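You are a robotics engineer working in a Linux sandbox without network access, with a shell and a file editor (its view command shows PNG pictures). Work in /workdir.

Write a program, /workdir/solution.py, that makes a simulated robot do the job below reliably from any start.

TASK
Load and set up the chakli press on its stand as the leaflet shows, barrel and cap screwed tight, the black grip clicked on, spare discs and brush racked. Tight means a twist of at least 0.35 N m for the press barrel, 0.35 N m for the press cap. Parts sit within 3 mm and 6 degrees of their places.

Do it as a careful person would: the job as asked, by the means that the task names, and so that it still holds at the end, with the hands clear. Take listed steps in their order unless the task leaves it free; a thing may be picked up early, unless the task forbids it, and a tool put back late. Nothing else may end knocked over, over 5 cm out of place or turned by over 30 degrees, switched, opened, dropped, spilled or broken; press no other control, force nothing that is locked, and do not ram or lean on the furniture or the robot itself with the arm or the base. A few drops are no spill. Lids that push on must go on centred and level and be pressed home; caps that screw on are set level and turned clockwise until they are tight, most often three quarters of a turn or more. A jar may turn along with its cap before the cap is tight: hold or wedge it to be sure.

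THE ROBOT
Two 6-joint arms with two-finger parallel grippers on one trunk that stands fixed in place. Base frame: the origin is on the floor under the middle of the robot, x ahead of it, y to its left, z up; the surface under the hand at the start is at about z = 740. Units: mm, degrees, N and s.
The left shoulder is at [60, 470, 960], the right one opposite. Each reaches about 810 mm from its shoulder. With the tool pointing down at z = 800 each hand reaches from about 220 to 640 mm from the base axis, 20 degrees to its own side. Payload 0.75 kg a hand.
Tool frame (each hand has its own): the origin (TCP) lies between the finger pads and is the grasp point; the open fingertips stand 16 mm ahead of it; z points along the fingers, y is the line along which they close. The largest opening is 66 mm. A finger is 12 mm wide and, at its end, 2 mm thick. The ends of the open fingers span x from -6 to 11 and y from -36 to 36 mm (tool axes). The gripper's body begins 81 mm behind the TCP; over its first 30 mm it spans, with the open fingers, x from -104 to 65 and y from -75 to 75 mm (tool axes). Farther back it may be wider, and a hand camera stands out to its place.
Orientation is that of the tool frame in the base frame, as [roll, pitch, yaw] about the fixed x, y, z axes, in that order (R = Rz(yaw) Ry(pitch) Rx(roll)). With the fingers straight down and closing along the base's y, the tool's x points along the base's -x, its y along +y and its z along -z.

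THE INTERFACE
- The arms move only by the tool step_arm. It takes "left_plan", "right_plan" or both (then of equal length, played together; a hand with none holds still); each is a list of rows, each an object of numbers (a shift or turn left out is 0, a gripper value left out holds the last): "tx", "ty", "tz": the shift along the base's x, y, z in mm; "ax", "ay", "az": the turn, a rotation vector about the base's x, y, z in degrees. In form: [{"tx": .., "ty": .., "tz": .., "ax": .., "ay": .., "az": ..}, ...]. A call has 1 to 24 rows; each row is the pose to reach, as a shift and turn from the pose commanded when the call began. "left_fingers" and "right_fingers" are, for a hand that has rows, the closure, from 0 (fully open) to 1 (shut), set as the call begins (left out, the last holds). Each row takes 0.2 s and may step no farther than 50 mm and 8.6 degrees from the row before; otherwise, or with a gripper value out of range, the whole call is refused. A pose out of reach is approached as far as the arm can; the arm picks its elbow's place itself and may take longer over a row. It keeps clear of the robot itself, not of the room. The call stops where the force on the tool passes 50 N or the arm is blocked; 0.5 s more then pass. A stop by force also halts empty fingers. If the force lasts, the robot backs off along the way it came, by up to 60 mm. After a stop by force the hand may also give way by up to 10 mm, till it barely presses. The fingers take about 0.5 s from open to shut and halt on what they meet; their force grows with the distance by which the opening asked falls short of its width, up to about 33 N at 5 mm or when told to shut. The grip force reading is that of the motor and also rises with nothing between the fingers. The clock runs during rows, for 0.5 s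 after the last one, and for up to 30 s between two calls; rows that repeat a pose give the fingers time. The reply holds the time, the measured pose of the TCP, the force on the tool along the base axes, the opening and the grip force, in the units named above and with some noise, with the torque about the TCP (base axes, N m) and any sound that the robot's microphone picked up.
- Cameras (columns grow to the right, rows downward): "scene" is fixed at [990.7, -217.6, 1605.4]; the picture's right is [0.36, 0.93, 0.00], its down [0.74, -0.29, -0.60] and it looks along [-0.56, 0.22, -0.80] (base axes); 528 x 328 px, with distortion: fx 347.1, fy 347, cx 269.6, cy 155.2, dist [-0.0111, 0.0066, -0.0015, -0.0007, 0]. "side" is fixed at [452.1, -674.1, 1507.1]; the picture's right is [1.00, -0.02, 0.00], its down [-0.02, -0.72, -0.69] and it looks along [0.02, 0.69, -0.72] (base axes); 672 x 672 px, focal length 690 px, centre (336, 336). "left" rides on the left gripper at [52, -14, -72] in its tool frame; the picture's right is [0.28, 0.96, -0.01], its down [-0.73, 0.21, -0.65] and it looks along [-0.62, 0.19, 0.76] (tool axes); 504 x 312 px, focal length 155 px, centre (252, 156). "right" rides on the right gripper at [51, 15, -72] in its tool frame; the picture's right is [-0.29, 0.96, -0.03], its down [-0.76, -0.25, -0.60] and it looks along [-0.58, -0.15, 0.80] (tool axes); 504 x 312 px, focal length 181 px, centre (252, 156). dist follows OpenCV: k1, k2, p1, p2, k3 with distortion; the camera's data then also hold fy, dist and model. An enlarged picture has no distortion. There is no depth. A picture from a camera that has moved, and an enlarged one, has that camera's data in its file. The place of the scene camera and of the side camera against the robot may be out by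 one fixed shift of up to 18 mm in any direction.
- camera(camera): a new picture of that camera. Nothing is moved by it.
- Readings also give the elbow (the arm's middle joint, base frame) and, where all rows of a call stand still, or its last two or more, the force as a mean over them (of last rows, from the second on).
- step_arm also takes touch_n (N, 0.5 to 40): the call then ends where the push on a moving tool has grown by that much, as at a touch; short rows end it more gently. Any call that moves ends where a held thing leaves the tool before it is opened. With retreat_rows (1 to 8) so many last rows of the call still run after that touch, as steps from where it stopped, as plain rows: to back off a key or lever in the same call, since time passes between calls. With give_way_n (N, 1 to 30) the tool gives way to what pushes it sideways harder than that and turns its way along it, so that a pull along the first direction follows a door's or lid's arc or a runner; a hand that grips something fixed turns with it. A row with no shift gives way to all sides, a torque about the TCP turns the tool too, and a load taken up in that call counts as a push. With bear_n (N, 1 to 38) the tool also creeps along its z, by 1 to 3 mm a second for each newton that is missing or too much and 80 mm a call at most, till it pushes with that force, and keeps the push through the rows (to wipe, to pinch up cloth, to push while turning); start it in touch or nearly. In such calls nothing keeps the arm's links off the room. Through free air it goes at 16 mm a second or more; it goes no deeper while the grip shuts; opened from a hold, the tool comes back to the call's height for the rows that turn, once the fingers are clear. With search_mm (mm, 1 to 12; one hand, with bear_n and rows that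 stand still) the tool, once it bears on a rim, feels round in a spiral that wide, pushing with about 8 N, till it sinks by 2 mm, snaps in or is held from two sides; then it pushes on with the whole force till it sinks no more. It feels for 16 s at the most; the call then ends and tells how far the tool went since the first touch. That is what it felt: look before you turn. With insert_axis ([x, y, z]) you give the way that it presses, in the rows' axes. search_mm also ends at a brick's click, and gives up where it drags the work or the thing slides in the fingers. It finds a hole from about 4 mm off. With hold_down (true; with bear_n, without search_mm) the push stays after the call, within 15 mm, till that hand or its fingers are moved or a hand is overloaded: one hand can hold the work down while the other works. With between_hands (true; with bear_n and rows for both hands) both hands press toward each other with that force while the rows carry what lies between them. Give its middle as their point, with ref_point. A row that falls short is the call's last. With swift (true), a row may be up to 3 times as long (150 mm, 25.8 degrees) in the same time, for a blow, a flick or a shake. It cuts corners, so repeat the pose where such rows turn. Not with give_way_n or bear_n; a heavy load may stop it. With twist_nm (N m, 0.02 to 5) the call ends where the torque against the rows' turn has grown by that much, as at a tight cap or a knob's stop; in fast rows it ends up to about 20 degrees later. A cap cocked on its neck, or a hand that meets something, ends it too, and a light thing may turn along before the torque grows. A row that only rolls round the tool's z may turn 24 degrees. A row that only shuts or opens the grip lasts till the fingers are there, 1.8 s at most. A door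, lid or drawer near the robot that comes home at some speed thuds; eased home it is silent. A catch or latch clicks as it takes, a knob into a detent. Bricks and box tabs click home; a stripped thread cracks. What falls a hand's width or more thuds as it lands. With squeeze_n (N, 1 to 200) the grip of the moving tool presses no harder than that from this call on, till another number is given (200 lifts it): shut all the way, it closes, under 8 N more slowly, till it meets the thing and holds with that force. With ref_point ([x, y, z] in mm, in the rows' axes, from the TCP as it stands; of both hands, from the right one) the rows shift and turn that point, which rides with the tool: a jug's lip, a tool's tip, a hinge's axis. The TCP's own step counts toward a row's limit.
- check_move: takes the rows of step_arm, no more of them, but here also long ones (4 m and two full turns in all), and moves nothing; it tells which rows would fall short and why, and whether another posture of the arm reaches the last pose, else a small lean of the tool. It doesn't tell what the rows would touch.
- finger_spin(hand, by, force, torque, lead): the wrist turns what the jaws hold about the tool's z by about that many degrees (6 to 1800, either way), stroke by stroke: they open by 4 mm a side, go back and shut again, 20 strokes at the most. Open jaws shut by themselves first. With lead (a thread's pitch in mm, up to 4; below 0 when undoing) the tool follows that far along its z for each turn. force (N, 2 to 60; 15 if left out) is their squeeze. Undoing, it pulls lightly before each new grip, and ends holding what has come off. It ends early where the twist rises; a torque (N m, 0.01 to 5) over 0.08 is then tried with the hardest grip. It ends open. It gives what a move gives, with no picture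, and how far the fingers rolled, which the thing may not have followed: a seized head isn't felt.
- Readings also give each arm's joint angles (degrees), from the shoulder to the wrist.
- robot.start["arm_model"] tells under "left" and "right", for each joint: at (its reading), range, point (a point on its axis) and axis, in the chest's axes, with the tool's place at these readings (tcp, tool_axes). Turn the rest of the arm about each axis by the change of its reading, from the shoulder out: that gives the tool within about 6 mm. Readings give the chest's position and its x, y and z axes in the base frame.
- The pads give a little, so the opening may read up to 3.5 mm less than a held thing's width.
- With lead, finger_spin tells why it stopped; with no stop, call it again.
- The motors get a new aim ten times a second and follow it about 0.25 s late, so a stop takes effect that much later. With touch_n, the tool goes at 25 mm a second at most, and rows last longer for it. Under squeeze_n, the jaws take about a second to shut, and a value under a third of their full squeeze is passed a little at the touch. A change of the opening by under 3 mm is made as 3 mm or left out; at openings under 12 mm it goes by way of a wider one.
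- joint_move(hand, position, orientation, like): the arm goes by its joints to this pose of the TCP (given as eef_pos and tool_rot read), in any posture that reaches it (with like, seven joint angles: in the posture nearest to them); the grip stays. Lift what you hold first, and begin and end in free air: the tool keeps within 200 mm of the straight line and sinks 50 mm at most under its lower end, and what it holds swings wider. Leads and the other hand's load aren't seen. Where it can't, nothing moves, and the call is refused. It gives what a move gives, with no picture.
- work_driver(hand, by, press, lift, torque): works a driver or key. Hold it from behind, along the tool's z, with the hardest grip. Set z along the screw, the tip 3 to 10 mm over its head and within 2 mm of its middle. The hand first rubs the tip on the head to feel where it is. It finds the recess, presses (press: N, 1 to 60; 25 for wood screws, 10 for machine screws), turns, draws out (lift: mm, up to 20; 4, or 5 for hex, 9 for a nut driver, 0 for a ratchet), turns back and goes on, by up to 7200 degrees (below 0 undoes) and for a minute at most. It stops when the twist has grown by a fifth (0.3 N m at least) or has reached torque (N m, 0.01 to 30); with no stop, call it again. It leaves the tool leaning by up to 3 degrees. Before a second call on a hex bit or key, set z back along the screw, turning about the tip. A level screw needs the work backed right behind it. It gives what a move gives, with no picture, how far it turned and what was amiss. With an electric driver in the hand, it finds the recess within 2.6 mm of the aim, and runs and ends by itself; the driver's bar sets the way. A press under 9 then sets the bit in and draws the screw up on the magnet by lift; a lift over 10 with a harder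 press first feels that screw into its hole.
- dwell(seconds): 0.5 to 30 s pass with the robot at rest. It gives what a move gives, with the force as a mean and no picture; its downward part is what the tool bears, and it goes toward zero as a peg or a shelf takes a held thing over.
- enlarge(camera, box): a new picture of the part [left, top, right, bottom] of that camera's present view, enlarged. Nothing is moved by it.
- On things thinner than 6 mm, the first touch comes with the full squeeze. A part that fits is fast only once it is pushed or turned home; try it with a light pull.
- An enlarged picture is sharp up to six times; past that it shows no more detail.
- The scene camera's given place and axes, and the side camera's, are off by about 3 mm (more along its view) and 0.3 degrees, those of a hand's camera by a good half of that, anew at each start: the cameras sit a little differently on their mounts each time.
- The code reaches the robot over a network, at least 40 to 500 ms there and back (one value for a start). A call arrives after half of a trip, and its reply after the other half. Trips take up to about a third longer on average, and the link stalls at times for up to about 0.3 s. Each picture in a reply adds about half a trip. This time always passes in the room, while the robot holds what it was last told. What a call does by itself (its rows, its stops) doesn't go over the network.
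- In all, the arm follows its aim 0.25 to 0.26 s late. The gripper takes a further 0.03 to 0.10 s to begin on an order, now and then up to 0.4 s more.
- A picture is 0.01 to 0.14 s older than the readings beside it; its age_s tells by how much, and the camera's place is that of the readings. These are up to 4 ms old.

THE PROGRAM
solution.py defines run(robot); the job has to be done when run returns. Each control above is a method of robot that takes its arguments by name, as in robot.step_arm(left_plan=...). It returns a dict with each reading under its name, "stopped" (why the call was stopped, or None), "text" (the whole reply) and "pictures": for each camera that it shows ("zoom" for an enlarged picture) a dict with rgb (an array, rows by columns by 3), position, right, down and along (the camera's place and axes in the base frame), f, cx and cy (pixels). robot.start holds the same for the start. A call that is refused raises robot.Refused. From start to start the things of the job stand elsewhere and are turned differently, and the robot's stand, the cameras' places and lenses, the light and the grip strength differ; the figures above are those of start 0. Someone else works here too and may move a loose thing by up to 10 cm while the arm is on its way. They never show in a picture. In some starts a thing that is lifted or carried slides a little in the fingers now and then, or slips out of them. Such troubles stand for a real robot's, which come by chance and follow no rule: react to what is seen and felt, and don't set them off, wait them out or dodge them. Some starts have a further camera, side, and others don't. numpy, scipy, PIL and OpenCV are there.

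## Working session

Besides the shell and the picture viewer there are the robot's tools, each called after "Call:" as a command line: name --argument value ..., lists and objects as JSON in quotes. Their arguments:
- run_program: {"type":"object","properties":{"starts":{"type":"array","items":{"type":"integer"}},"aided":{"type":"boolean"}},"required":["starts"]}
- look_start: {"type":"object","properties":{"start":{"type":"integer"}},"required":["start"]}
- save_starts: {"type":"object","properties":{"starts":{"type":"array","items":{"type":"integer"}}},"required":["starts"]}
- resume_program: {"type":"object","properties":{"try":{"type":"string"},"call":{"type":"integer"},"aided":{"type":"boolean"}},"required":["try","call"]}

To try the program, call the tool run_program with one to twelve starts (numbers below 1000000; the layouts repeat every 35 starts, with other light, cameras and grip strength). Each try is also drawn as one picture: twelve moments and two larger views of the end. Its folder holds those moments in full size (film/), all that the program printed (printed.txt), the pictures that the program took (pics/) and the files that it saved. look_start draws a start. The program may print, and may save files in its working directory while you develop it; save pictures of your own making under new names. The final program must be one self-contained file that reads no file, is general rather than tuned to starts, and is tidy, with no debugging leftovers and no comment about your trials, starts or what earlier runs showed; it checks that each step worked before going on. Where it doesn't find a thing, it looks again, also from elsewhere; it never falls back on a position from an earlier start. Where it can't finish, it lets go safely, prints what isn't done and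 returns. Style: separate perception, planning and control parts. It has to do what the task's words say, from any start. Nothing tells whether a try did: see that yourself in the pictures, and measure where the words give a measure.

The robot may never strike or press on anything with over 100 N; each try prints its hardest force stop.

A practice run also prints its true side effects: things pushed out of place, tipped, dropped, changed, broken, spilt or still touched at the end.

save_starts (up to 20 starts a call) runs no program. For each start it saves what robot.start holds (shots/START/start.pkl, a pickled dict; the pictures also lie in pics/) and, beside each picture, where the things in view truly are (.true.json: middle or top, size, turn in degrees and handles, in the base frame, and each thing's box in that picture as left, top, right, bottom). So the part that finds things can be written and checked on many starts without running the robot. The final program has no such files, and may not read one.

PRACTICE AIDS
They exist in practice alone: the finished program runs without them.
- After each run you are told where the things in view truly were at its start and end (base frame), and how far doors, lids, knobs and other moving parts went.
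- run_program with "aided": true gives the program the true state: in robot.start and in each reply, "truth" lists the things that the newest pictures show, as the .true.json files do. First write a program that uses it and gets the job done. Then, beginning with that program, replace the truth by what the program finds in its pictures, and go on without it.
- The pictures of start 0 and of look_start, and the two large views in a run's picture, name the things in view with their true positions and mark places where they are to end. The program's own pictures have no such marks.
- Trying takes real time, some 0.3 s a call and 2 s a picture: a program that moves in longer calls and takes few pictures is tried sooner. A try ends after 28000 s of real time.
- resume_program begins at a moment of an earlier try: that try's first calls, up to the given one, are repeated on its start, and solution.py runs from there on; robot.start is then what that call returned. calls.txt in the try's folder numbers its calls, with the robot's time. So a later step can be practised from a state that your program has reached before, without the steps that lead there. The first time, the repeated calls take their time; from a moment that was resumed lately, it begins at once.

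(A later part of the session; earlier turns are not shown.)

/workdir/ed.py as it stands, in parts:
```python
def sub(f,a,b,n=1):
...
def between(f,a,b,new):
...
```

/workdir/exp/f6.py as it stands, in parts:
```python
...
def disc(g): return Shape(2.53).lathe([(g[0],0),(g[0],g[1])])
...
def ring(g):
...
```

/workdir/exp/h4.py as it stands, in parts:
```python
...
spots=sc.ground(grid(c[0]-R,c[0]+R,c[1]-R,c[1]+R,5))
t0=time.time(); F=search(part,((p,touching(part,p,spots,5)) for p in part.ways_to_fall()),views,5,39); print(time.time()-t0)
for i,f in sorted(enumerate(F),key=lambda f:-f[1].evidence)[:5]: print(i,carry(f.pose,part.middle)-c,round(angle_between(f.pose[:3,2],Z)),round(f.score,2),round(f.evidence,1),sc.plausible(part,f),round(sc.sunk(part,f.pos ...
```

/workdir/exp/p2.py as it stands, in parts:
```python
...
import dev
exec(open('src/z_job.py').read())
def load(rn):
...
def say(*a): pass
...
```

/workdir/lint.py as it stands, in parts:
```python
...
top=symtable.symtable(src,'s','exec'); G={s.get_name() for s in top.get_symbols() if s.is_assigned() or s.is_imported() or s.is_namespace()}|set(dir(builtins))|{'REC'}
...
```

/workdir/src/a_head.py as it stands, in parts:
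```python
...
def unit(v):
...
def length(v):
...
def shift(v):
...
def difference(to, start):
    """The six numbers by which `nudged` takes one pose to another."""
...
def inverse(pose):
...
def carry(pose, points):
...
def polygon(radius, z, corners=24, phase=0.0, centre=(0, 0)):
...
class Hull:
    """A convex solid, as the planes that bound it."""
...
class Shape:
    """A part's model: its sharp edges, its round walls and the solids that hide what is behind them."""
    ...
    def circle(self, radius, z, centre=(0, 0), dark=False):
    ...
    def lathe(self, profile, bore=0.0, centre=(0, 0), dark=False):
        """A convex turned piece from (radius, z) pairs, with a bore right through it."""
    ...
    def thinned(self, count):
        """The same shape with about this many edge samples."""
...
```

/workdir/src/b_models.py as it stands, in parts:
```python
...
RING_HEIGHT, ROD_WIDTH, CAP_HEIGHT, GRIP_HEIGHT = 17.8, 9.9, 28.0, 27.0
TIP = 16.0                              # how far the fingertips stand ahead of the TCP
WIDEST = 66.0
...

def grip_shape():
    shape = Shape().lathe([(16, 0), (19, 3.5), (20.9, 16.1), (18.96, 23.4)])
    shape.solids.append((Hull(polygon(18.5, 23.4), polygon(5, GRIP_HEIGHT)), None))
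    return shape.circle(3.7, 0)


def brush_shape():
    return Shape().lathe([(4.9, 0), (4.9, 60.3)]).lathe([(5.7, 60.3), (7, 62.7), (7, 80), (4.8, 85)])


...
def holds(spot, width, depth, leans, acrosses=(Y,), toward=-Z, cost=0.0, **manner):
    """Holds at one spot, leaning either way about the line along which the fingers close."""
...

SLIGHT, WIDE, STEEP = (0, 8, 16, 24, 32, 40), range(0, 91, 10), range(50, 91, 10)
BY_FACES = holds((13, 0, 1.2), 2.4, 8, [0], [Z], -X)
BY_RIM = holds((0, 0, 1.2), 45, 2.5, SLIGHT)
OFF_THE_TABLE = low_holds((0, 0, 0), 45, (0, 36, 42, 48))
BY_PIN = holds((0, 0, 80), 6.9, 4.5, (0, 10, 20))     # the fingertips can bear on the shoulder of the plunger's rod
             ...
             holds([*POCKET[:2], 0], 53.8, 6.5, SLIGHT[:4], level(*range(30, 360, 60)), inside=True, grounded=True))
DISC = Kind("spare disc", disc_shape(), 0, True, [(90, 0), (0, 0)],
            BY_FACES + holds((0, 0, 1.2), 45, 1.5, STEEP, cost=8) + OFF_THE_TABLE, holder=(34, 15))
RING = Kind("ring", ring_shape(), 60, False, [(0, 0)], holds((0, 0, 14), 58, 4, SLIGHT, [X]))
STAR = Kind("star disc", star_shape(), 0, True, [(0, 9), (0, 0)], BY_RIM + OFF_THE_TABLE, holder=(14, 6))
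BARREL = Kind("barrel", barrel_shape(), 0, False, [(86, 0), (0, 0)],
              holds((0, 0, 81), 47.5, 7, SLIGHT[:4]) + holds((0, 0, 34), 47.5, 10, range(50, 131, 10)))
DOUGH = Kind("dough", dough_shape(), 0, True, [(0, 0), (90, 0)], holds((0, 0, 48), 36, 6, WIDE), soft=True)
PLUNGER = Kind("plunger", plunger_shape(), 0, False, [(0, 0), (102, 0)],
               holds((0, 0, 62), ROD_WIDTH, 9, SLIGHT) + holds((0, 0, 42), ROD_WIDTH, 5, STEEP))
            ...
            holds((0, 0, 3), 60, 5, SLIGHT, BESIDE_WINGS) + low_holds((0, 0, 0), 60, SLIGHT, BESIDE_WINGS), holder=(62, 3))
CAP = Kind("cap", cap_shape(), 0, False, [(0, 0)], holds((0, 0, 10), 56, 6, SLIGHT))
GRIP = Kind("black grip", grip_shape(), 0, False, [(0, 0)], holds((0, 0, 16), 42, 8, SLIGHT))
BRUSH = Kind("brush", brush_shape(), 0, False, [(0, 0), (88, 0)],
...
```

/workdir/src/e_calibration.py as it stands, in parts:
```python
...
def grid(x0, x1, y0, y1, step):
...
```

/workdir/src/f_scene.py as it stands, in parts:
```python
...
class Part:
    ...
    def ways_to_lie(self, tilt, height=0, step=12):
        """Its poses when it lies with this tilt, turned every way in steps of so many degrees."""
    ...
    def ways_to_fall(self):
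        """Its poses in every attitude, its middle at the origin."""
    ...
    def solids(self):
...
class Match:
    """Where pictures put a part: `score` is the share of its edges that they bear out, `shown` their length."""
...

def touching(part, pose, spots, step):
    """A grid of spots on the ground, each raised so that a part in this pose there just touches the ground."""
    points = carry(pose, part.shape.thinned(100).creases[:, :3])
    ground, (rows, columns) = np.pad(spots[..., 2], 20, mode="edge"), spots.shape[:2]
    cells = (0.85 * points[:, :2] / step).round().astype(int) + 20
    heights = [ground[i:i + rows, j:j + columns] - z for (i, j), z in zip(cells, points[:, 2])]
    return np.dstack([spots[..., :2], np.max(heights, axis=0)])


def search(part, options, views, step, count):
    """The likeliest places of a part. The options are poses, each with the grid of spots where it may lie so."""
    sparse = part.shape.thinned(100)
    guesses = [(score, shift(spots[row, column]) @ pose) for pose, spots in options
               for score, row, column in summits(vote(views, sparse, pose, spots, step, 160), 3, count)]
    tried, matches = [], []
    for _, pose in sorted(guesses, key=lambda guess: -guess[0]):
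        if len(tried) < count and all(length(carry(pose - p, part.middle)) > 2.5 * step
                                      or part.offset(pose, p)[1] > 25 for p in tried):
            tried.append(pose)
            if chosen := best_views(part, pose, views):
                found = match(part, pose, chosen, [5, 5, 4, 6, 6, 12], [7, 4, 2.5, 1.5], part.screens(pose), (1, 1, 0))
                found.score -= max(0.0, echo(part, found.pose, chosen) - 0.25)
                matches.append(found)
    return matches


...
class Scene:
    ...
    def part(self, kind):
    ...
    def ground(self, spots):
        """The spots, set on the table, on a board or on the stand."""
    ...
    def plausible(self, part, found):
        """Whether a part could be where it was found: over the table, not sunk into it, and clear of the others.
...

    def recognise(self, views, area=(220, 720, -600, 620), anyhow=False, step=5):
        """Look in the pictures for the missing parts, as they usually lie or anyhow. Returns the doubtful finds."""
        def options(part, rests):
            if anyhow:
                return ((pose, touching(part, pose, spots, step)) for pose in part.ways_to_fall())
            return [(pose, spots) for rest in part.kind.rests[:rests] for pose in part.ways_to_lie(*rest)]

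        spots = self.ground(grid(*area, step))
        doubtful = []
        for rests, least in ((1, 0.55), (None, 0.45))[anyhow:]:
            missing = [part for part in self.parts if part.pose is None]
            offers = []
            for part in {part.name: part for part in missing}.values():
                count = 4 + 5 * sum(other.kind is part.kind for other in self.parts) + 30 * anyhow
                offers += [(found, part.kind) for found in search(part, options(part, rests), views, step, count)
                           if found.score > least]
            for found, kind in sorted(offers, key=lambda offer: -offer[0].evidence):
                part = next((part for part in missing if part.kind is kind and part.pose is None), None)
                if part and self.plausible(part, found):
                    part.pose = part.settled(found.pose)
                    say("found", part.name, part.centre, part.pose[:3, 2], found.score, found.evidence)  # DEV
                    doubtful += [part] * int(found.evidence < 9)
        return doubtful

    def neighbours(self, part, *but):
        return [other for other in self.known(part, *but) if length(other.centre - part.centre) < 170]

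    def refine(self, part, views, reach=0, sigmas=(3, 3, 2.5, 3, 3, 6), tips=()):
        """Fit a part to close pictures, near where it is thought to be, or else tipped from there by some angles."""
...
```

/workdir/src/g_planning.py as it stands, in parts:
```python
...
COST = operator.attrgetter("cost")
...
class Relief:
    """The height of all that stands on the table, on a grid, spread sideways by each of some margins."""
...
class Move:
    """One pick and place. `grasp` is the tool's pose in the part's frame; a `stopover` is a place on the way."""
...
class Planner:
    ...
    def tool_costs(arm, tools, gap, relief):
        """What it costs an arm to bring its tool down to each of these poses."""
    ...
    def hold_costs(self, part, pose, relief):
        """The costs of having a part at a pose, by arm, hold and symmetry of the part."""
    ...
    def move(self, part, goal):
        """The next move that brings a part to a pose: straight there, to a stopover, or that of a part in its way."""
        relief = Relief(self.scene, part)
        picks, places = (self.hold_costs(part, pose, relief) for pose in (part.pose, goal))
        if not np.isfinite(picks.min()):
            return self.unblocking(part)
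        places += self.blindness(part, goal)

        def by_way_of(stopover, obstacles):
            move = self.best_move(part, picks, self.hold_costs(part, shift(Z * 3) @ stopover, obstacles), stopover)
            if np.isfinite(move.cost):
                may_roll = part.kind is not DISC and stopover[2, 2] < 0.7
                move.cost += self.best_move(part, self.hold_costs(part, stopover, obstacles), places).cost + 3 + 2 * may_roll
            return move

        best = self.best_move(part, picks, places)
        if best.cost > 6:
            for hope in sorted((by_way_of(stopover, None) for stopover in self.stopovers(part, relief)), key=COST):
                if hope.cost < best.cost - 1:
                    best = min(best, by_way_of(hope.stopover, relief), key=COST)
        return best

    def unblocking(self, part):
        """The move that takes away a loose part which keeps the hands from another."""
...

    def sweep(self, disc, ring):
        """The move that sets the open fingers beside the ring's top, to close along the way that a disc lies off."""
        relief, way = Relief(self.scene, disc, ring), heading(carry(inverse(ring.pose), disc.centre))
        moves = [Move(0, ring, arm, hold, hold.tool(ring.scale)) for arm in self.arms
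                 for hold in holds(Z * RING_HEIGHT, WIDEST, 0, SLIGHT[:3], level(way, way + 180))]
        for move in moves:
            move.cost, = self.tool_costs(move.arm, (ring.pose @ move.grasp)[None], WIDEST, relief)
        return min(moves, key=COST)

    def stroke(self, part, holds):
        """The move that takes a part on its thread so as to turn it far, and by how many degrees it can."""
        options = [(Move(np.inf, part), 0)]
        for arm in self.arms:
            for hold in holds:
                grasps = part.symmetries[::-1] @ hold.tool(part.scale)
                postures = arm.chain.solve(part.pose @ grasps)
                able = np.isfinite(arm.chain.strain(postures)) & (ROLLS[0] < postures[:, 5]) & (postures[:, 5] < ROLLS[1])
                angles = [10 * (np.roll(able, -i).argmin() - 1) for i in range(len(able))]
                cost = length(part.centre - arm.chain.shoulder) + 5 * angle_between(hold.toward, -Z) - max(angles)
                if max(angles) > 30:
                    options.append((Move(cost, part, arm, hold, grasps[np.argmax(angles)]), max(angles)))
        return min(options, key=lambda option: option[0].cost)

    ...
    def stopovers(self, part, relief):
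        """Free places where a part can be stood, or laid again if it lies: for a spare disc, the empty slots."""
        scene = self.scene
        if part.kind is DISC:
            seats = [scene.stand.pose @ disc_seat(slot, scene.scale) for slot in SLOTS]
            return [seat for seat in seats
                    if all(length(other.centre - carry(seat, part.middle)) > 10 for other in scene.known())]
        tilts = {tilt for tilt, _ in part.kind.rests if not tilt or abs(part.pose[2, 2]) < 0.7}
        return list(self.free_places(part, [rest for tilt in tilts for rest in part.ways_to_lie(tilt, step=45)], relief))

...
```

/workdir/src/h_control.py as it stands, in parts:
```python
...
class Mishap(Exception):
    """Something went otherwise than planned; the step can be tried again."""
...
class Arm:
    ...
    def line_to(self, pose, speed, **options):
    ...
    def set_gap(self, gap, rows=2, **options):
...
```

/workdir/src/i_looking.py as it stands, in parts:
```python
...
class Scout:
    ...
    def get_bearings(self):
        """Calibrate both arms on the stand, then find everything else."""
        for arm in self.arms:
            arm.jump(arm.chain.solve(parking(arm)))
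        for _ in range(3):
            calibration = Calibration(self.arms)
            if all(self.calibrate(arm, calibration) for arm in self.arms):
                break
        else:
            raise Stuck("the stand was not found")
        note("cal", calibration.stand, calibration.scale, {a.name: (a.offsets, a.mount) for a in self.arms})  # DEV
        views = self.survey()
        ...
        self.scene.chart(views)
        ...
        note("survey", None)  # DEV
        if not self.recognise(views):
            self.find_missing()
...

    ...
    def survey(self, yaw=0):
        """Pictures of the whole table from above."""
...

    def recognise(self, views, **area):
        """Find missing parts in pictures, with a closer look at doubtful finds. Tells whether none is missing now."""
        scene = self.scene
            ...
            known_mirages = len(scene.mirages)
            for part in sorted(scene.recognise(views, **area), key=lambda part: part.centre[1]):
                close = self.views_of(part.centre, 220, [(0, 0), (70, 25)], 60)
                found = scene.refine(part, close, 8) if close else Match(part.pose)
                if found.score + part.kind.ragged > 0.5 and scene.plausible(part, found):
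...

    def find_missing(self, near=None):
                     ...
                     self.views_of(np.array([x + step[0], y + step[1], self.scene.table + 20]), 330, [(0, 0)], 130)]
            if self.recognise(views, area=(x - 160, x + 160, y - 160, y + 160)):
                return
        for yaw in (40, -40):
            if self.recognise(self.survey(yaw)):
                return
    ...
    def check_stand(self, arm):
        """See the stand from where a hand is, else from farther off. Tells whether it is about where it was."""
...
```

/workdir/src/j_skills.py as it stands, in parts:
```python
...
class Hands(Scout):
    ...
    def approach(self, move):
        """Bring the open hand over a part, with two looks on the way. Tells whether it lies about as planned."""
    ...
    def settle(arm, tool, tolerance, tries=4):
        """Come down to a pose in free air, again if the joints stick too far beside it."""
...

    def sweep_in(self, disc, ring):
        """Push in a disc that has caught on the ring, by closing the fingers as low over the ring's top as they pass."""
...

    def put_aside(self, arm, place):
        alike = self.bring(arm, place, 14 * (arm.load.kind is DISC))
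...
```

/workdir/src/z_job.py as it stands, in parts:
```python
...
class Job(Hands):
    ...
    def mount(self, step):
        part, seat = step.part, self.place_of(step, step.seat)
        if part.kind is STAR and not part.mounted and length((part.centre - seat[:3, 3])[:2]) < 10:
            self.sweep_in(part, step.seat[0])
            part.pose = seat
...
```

View /workdir/v/a.jpg

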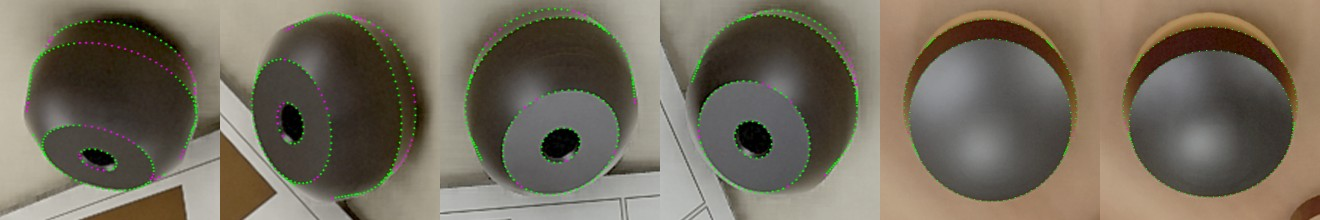

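```bash
cd /workdir; cat > e.py <<'E'
from ed import *
between('b_models.py','def grip_shape','def brush_shape','''def grip_shape():
    shape = Shape().lathe([(13.8, 0), (19.3, 6.2), (20.9, 16.1), (18.96, 23.4)]).circle(4.6, 0)
    shape.creases = shape.creases[shape.creases[:, 2] != 6.2]   # the wall is rounded there
    shape.solids.append((Hull(polygon(18.5, 23.4), polygon(5, GRIP_HEIGHT)), None))
    return shape


''')
sub('b_models.py','''SLIGHT, WIDE, STEEP = (0, 8, 16, 24, 32, 40), range(0, 91, 10), range(50, 91, 10)
''','''SLIGHT, WIDE, STEEP = (0, 8, 16, 24, 32, 40), range(0, 91, 10), range(50, 91, 10)
ALL_ROUND = range(52, 173, 12)      # the leans for a part that has fallen over
''')
sub('b_models.py','''OFF_THE_TABLE = low''','''BY_RIM_ON_EDGE = holds((0, 0, 1.2), 45, 1.5, STEEP, cost=8)
OFF_THE_TABLE = low''')
sub('b_models.py','''[(90, 0), (0, 0)],
            BY_FACES + holds((0, 0, 1.2), 45, 1.5, STEEP, cost=8) + OFF_THE_TABLE, holder=(34, 15))''','''[(90, 0), (0, 0)],
            BY_FACES + BY_RIM_ON_EDGE + OFF_THE_TABLE, holder=(34, 15))''')
sub('b_models.py','''[(0, 0)], holds((0, 0, 14), 58, 4, SLIGHT, [X]))''','''[(0, 0), (90, 0)],
            holds((0, 0, 14), 58, 4, SLIGHT, [X]) + holds((0, 0, 9), 58, 3, ALL_ROUND, [X], cost=4))''')
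sub('b_models.py','''[(0, 9), (0, 0)], BY_RIM + OFF_THE_TABLE, holder=(14, 6))''','''[(0, 9), (0, 0)],
            BY_RIM + BY_RIM_ON_EDGE + OFF_THE_TABLE, holder=(14, 6))''')
sub('b_models.py','''[(0, 0)], holds((0, 0, 10), 56, 6, SLIGHT))''','''[(0, 0), (90, 0)],
           holds((0, 0, 10), 56, 6, SLIGHT) + holds((0, 0, 10), 56, 4, ALL_ROUND, cost=4))''')
sub('b_models.py','''[(0, 0)], holds((0, 0, 16), 42, 8, SLIGHT))''','''[(0, 0), (81, 0)],
            holds((0, 0, 16), 42, 8, SLIGHT) + holds((0, 0, 16), 42, 6, ALL_ROUND, cost=4))''')

between('f_scene.py','def touching','def search','''def landings(part, spots, step):
    """Each attitude of a part, with a grid of spots on the ground raised so that it just touches the ground there."""
    ground, (rows, columns) = np.pad(spots[..., 2], 20, mode="edge"), spots.shape[:2]
    for pose in part.ways_to_fall():
        points = carry(pose, part.shape.thinned(100).creases[:, :3])
        cells = (0.85 * points[:, :2] / step).round().astype(int) + 20
        heights = [ground[i:i + rows, j:j + columns] - z for (i, j), z in zip(cells, points[:, 2])]
        yield pose, np.dstack([spots[..., :2], np.max(heights, axis=0)])


''')
sub('f_scene.py','''        def options(part, rests):
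            if anyhow:
                return ((pose, touching(part, pose, spots, step)) for pose in part.ways_to_fall())
            return [(pose, spots) for rest in part.kind.rests[:rests] for pose in part.ways_to_lie(*rest)]

''','')
sub('f_scene.py','''                offers += [(found, part.kind) for found in search(part, options(part, rests), views, step, count)
''','''                options = landings(part, spots, step) if anyhow else [
                    (pose, spots) for rest in part.kind.rests[:rests] for pose in part.ways_to_lie(*rest)]
                offers += [(found, part.kind) for found in search(part, options, views, step, count)
''')
sub('f_scene.py','+ 30 * anyhow','+ 15 * anyhow')
sub('f_scene.py','int(found.evidence < 9)','int(anyhow or found.evidence < 9)')
sub('f_scene.py','''    def neighbours(self''','''    def reconsider(self, part, views):
        """Give a part the attitude, about where it was found, that close pictures bear out best."""
        x, y, _ = part.centre
        spots = self.ground(grid(x - 54, x + 54, y - 54, y + 54, 3))
        finds = [found for found in search(part, landings(part, spots, 3), views, 3, 12) if self.plausible(part, found)]
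        part.pose = max([Match(part.pose), *finds], key=lambda found: found.evidence).pose

    def neighbours(self''')
sub('i_looking.py','''    def recognise(self, views, **area):''','''    def recognise(self, views, anyhow, **area):''')
sub('i_looking.py','''scene.recognise(views, **area)''','''scene.recognise(views, anyhow, **area)''')
sub('f_scene.py','views, area=(220, 720, -600, 620), anyhow=False, step=5','views, anyhow, area=(220, 720, -600, 620), step=5')
sub('i_looking.py','''                found = scene.refine(part, close, 8) if''','''                if anyhow:
                    scene.reconsider(part, close)
                found = scene.refine(part, close, 8) if''')
sub('i_looking.py','if not self.recognise(views):','if not self.recognise(views, anyhow=False):')
sub('i_looking.py','self.recognise(views, area=','self.recognise(views, anyhow=True, area=')
sub('i_looking.py','self.recognise(self.survey(yaw))','self.recognise(self.survey(yaw), anyhow=True)')

sub('g_planning.py','''        if not np.isfinite(picks.min()):
            return self.unblocking(part)
''','''        if not np.isfinite(picks.min()):
            picks = self.hold_costs(part, shift(Z * 3) @ part.pose, relief)     # it may have been seen too low
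        if not np.isfinite(picks.min()):
            return self.unblocking(part)
''')
sub('g_planning.py','''        tilts = {tilt for tilt, _ in part.kind.rests if not tilt or abs(part.pose[2, 2]) < 0.7}
''','''        upright = (part.pose @ part.symmetries)[:, 2, 2].max() > 0.7
        tilts = {tilt for tilt, _ in part.kind.rests if not (tilt and upright)}
''')
between('g_planning.py','    def sweep(self','    def stroke','''    def poke(self, disc, ring):
        """The move that sets the shut fingertips on a disc where it hangs over the ring's top."""
        relief, off = Relief(self.scene, disc, ring), (disc.centre - ring.centre) * [1, 1, 0]
        face = disc.pose[:3, 2] * np.sign(disc.pose[2, 2])
        outward = unit(off - (off @ face) * face)
        spot = disc.centre + 1.2 * face + outward * min(18.5 * disc.scale, 25 * disc.scale - length(off))
        moves = [Move(0, disc, arm, hold, inverse(disc.pose) @ hold.tool(1)) for arm in self.arms
                 for hold in holds(spot, 45, 0, SLIGHT[:3], [unit(off), -unit(off)])]
        for move in moves:
            move.cost, = self.tool_costs(move.arm, (disc.pose @ move.grasp)[None], 0, relief)
        return min(moves, key=COST)

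''')
between('j_skills.py','    def sweep_in(self','    def put_aside','''    def slide_in(self, disc, ring):
        """Level a disc that has caught on the ring by pressing on its overhang, and slide it till it drops in."""
        for _ in range(3):
            if self.approach(move := self.planner.poke(disc, ring)):
                break
        else:
            raise Mishap(f"the {disc.name} is not where it was")
        arm, tool = move.arm, disc.pose @ move.grasp
        tool[2, 3] -= (carry(tool, Z * TIP) - carry(ring.pose, Z * (RING_HEIGHT * ring.scale + 2.4)))[2]
        self.check_stand(arm)
        way = (ring.centre - disc.centre) * [1, 1, 0]
        arm.set_gap(0, rows=3)
        self.settle(arm, shift(Z * 8) @ tool, 1)
        for share in (0, 0.7, 1.3):
            arm.line_to(shift(share * way) @ tool, 8, force=2 * share * unit(way) - 1.5 * Z)
            say("   slid", way, difference(arm.pose, tool))  # DEV
        arm.line_to(shift(Z * 25) @ arm.pose, 30)
        arm.set_gap(WIDEST)

''')
sub('z_job.py','self.sweep_in(','self.slide_in(')
sub('z_job.py','seat[:3, 3])[:2]) < 10:','seat[:3, 3])[:2]) < 14:')
E
python e.py; python build.py exp/slip.py; python lint.py; sed -i 's/touching(part,p,spots,5)) for p in part.ways_to_fall())/XX/; s/((p,XX/landings(part,spots,5)/' exp/h4.py;  python exp/h4.py 036_start33 "black grip" palm 735 738 54; python exp/h4.py 036_start33 "black grip" palm 773 776 54; cat exp/p2.py | head -50
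```

```text
2793 lines
036_start33 black grip [736, 738] [ 649. -103.  752.] 180
1.2146413326263428
5 [-1.45  3.41 -1.49] 179 0.64 5.9 True 0.8
2 [-6.17  7.35 -0.32] 39 0.46 1.3 True 5.2
10 [-2.37  4.07 -3.58] 25 0.43 0.7 True 7.4
3 [-2.57  4.74  0.35] 83 0.42 0.4 True 5.9
7 [-2.76  4.45  0.45] 96 0.42 0.4 True 6.4
036_start33 black grip [774, 776] [ 649. -103.  752.] 180
1.1734027862548828
4 [-2.44  5.1   0.18] 179 0.78 8.9 True -0.9
22 [-2.55  5.1   0.45] 179 0.77 8.9 True -1.1
12 [-2.59  4.92 -2.84] 5 0.54 3.1 True 3.2
3 [-2.85  3.51 -1.4 ] 24 0.53 2.9 True 5.1
2 [-8.17  0.33  4.89] 16 0.5 2.1 True -2.3
"""offline whole-plan costs from logged scenes"""
import sys; sys.path.insert(0,'/workdir')
from dev import *
import dev
exec(open('src/z_job.py').read())
def load(rn):
    f=f'runs/{rn}/scene.pkl'
    if not os.path.exists(f):
        N={}
        for n,k,r in readlog(rn):
            if n=='start': N['start']=r
            if n=='note' and k in('cal','scene'): N[k]=r
            if 'scene' in N: break
        pickle.dump(N,open(f,'wb'))
    N=pickle.load(open(f,'rb')); rb=Stub(); rb.start=N['start']; A=[Arm(rb,h) for h in('left','right')]
    stand,scale,c=N['cal']; sc=Scene(stand,scale); sc.boards,sc.edge,poses=N['scene']
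    for p,q in zip(sc.parts,poses): p.pose=q
    if SEED:
        rng=np.random.default_rng([SEED,int(rn.split('start')[1])])
        mid=np.vstack(sc.boards).mean(0); F=sc.edge@shift(carry(inverse(sc.edge),mid)*[0,1,0])
        G=shift([rng.uniform(205,320),rng.uniform(-100,100),F[2,3]])@turn(Z*rng.uniform(-7,7)); M=G@inverse(F)
        for p in [sc.stand,*sc.parts]: p.pose=M@p.pose
        sc.boards=[carry(M,b) for b in sc.boards]; sc.edge=M@sc.edge
        if rng.random()<.3: sc.stand.pose=sc.stand.pose@turn(Z*180)
        b=sc.part(BARREL); b.pose=turn(Z*rng.choice([-60,0,60]),b.centre)@b.pose
    sc.note_holders()
    for a in A: a.offsets,a.mount=c[a.name]; a.measured=a.chain.solve(parking(a))-a.offsets
    return sc,A
class Sim(Job):
    def __init__(s,rn): s.scene,s.arms=load(rn); s.planner=Planner(s.scene,s.arms); s.active=None; s.out=[]; s.rng=np.random.default_rng(SEED)
    def get_bearings(s): pass
    def drag_stand(s,move):
        sc=s.scene; a=s.planner.stand_cost(sc.stand.pose); g=shift(move)@sc.stand.pose if move.shape==(3,) else move
        d=difference(g,sc.stand.pose)
        sc.move_stand(nudged(g,s.rng.normal(0,1,6)*[3,3,0,0,0,1.5]*(SEED>0))); s.out.append(f'drag({d[0]:.0f},{d[1]:.0f},{d[5]:.0f}){a:.0f}>{s.planner.stand_cost(sc.stand.pose):.0f}')
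    def take(s,move):
        part=move.part; a=move.arm; a.load,a.hold,a.grasp=part,move.hold,move.grasp; s.out.append(f'{"d" if part.kind is DISC else part.name[:3]}{a.name[0].upper()}{move.cost:.0f}'); return True
    def put_aside(s,arm,place): arm.load.pose=place; arm.load=None; s.out[-1]+='~'
    def mount(s,step):
        s.step=step; a=s.fetch(step); a.load=None; p=step.part; p.pose=s.place_of(step,step.seat); p.mounted=True
        v=min(s.planner.vantages(a,p,False)[0] for a in s.arms)
        if v>32: s.out.append(f'(v{v:.0f})')
    def screw(s,part,t):
        m,a=s.planner.stroke(part,t.holds); s.out.append(f'scr{a if np.isfinite(m.cost) else m.cost}')
    def screw_barrel(s,step): pass
    def check_plunger(s,step): pass
    def retighten_barrel(s,step): pass
    def screw_cap(s,step): s.screw(step.part,CAP_HOME)
    def click_grip(s,step):
        grip,cap=step.part,s.scene.part(CAP)
```

```bash
cd /workdir && ls && wc -l src/*.py
```

```text
build.py
dd.py
dev.py
devhead.py
devtail.py
dn.py
e.py
ed.py
exp
hs.py
lg
lint.py
lt.py
mont.py
mp.py
mv.py
ovs
ph
pics
pk.py
pl.py
pp
raw.py
rb.py
rs
runs
shots
solution.py
src
start0
tc.py
th.py
tl.py
tm.py
tr.py
tru.py
tw.py
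tx.py
ty.py
tz.py
v
   242 src/a_head.py
   203 src/b_models.py
   268 src/c_edges.py
   101 src/d_kinematics.py
   126 src/e_calibration.py
   327 src/f_scene.py
   388 src/g_planning.py
   215 src/h_control.py
   196 src/i_looking.py
   382 src/j_skills.py
   270 src/z_job.py
  2718 total
```

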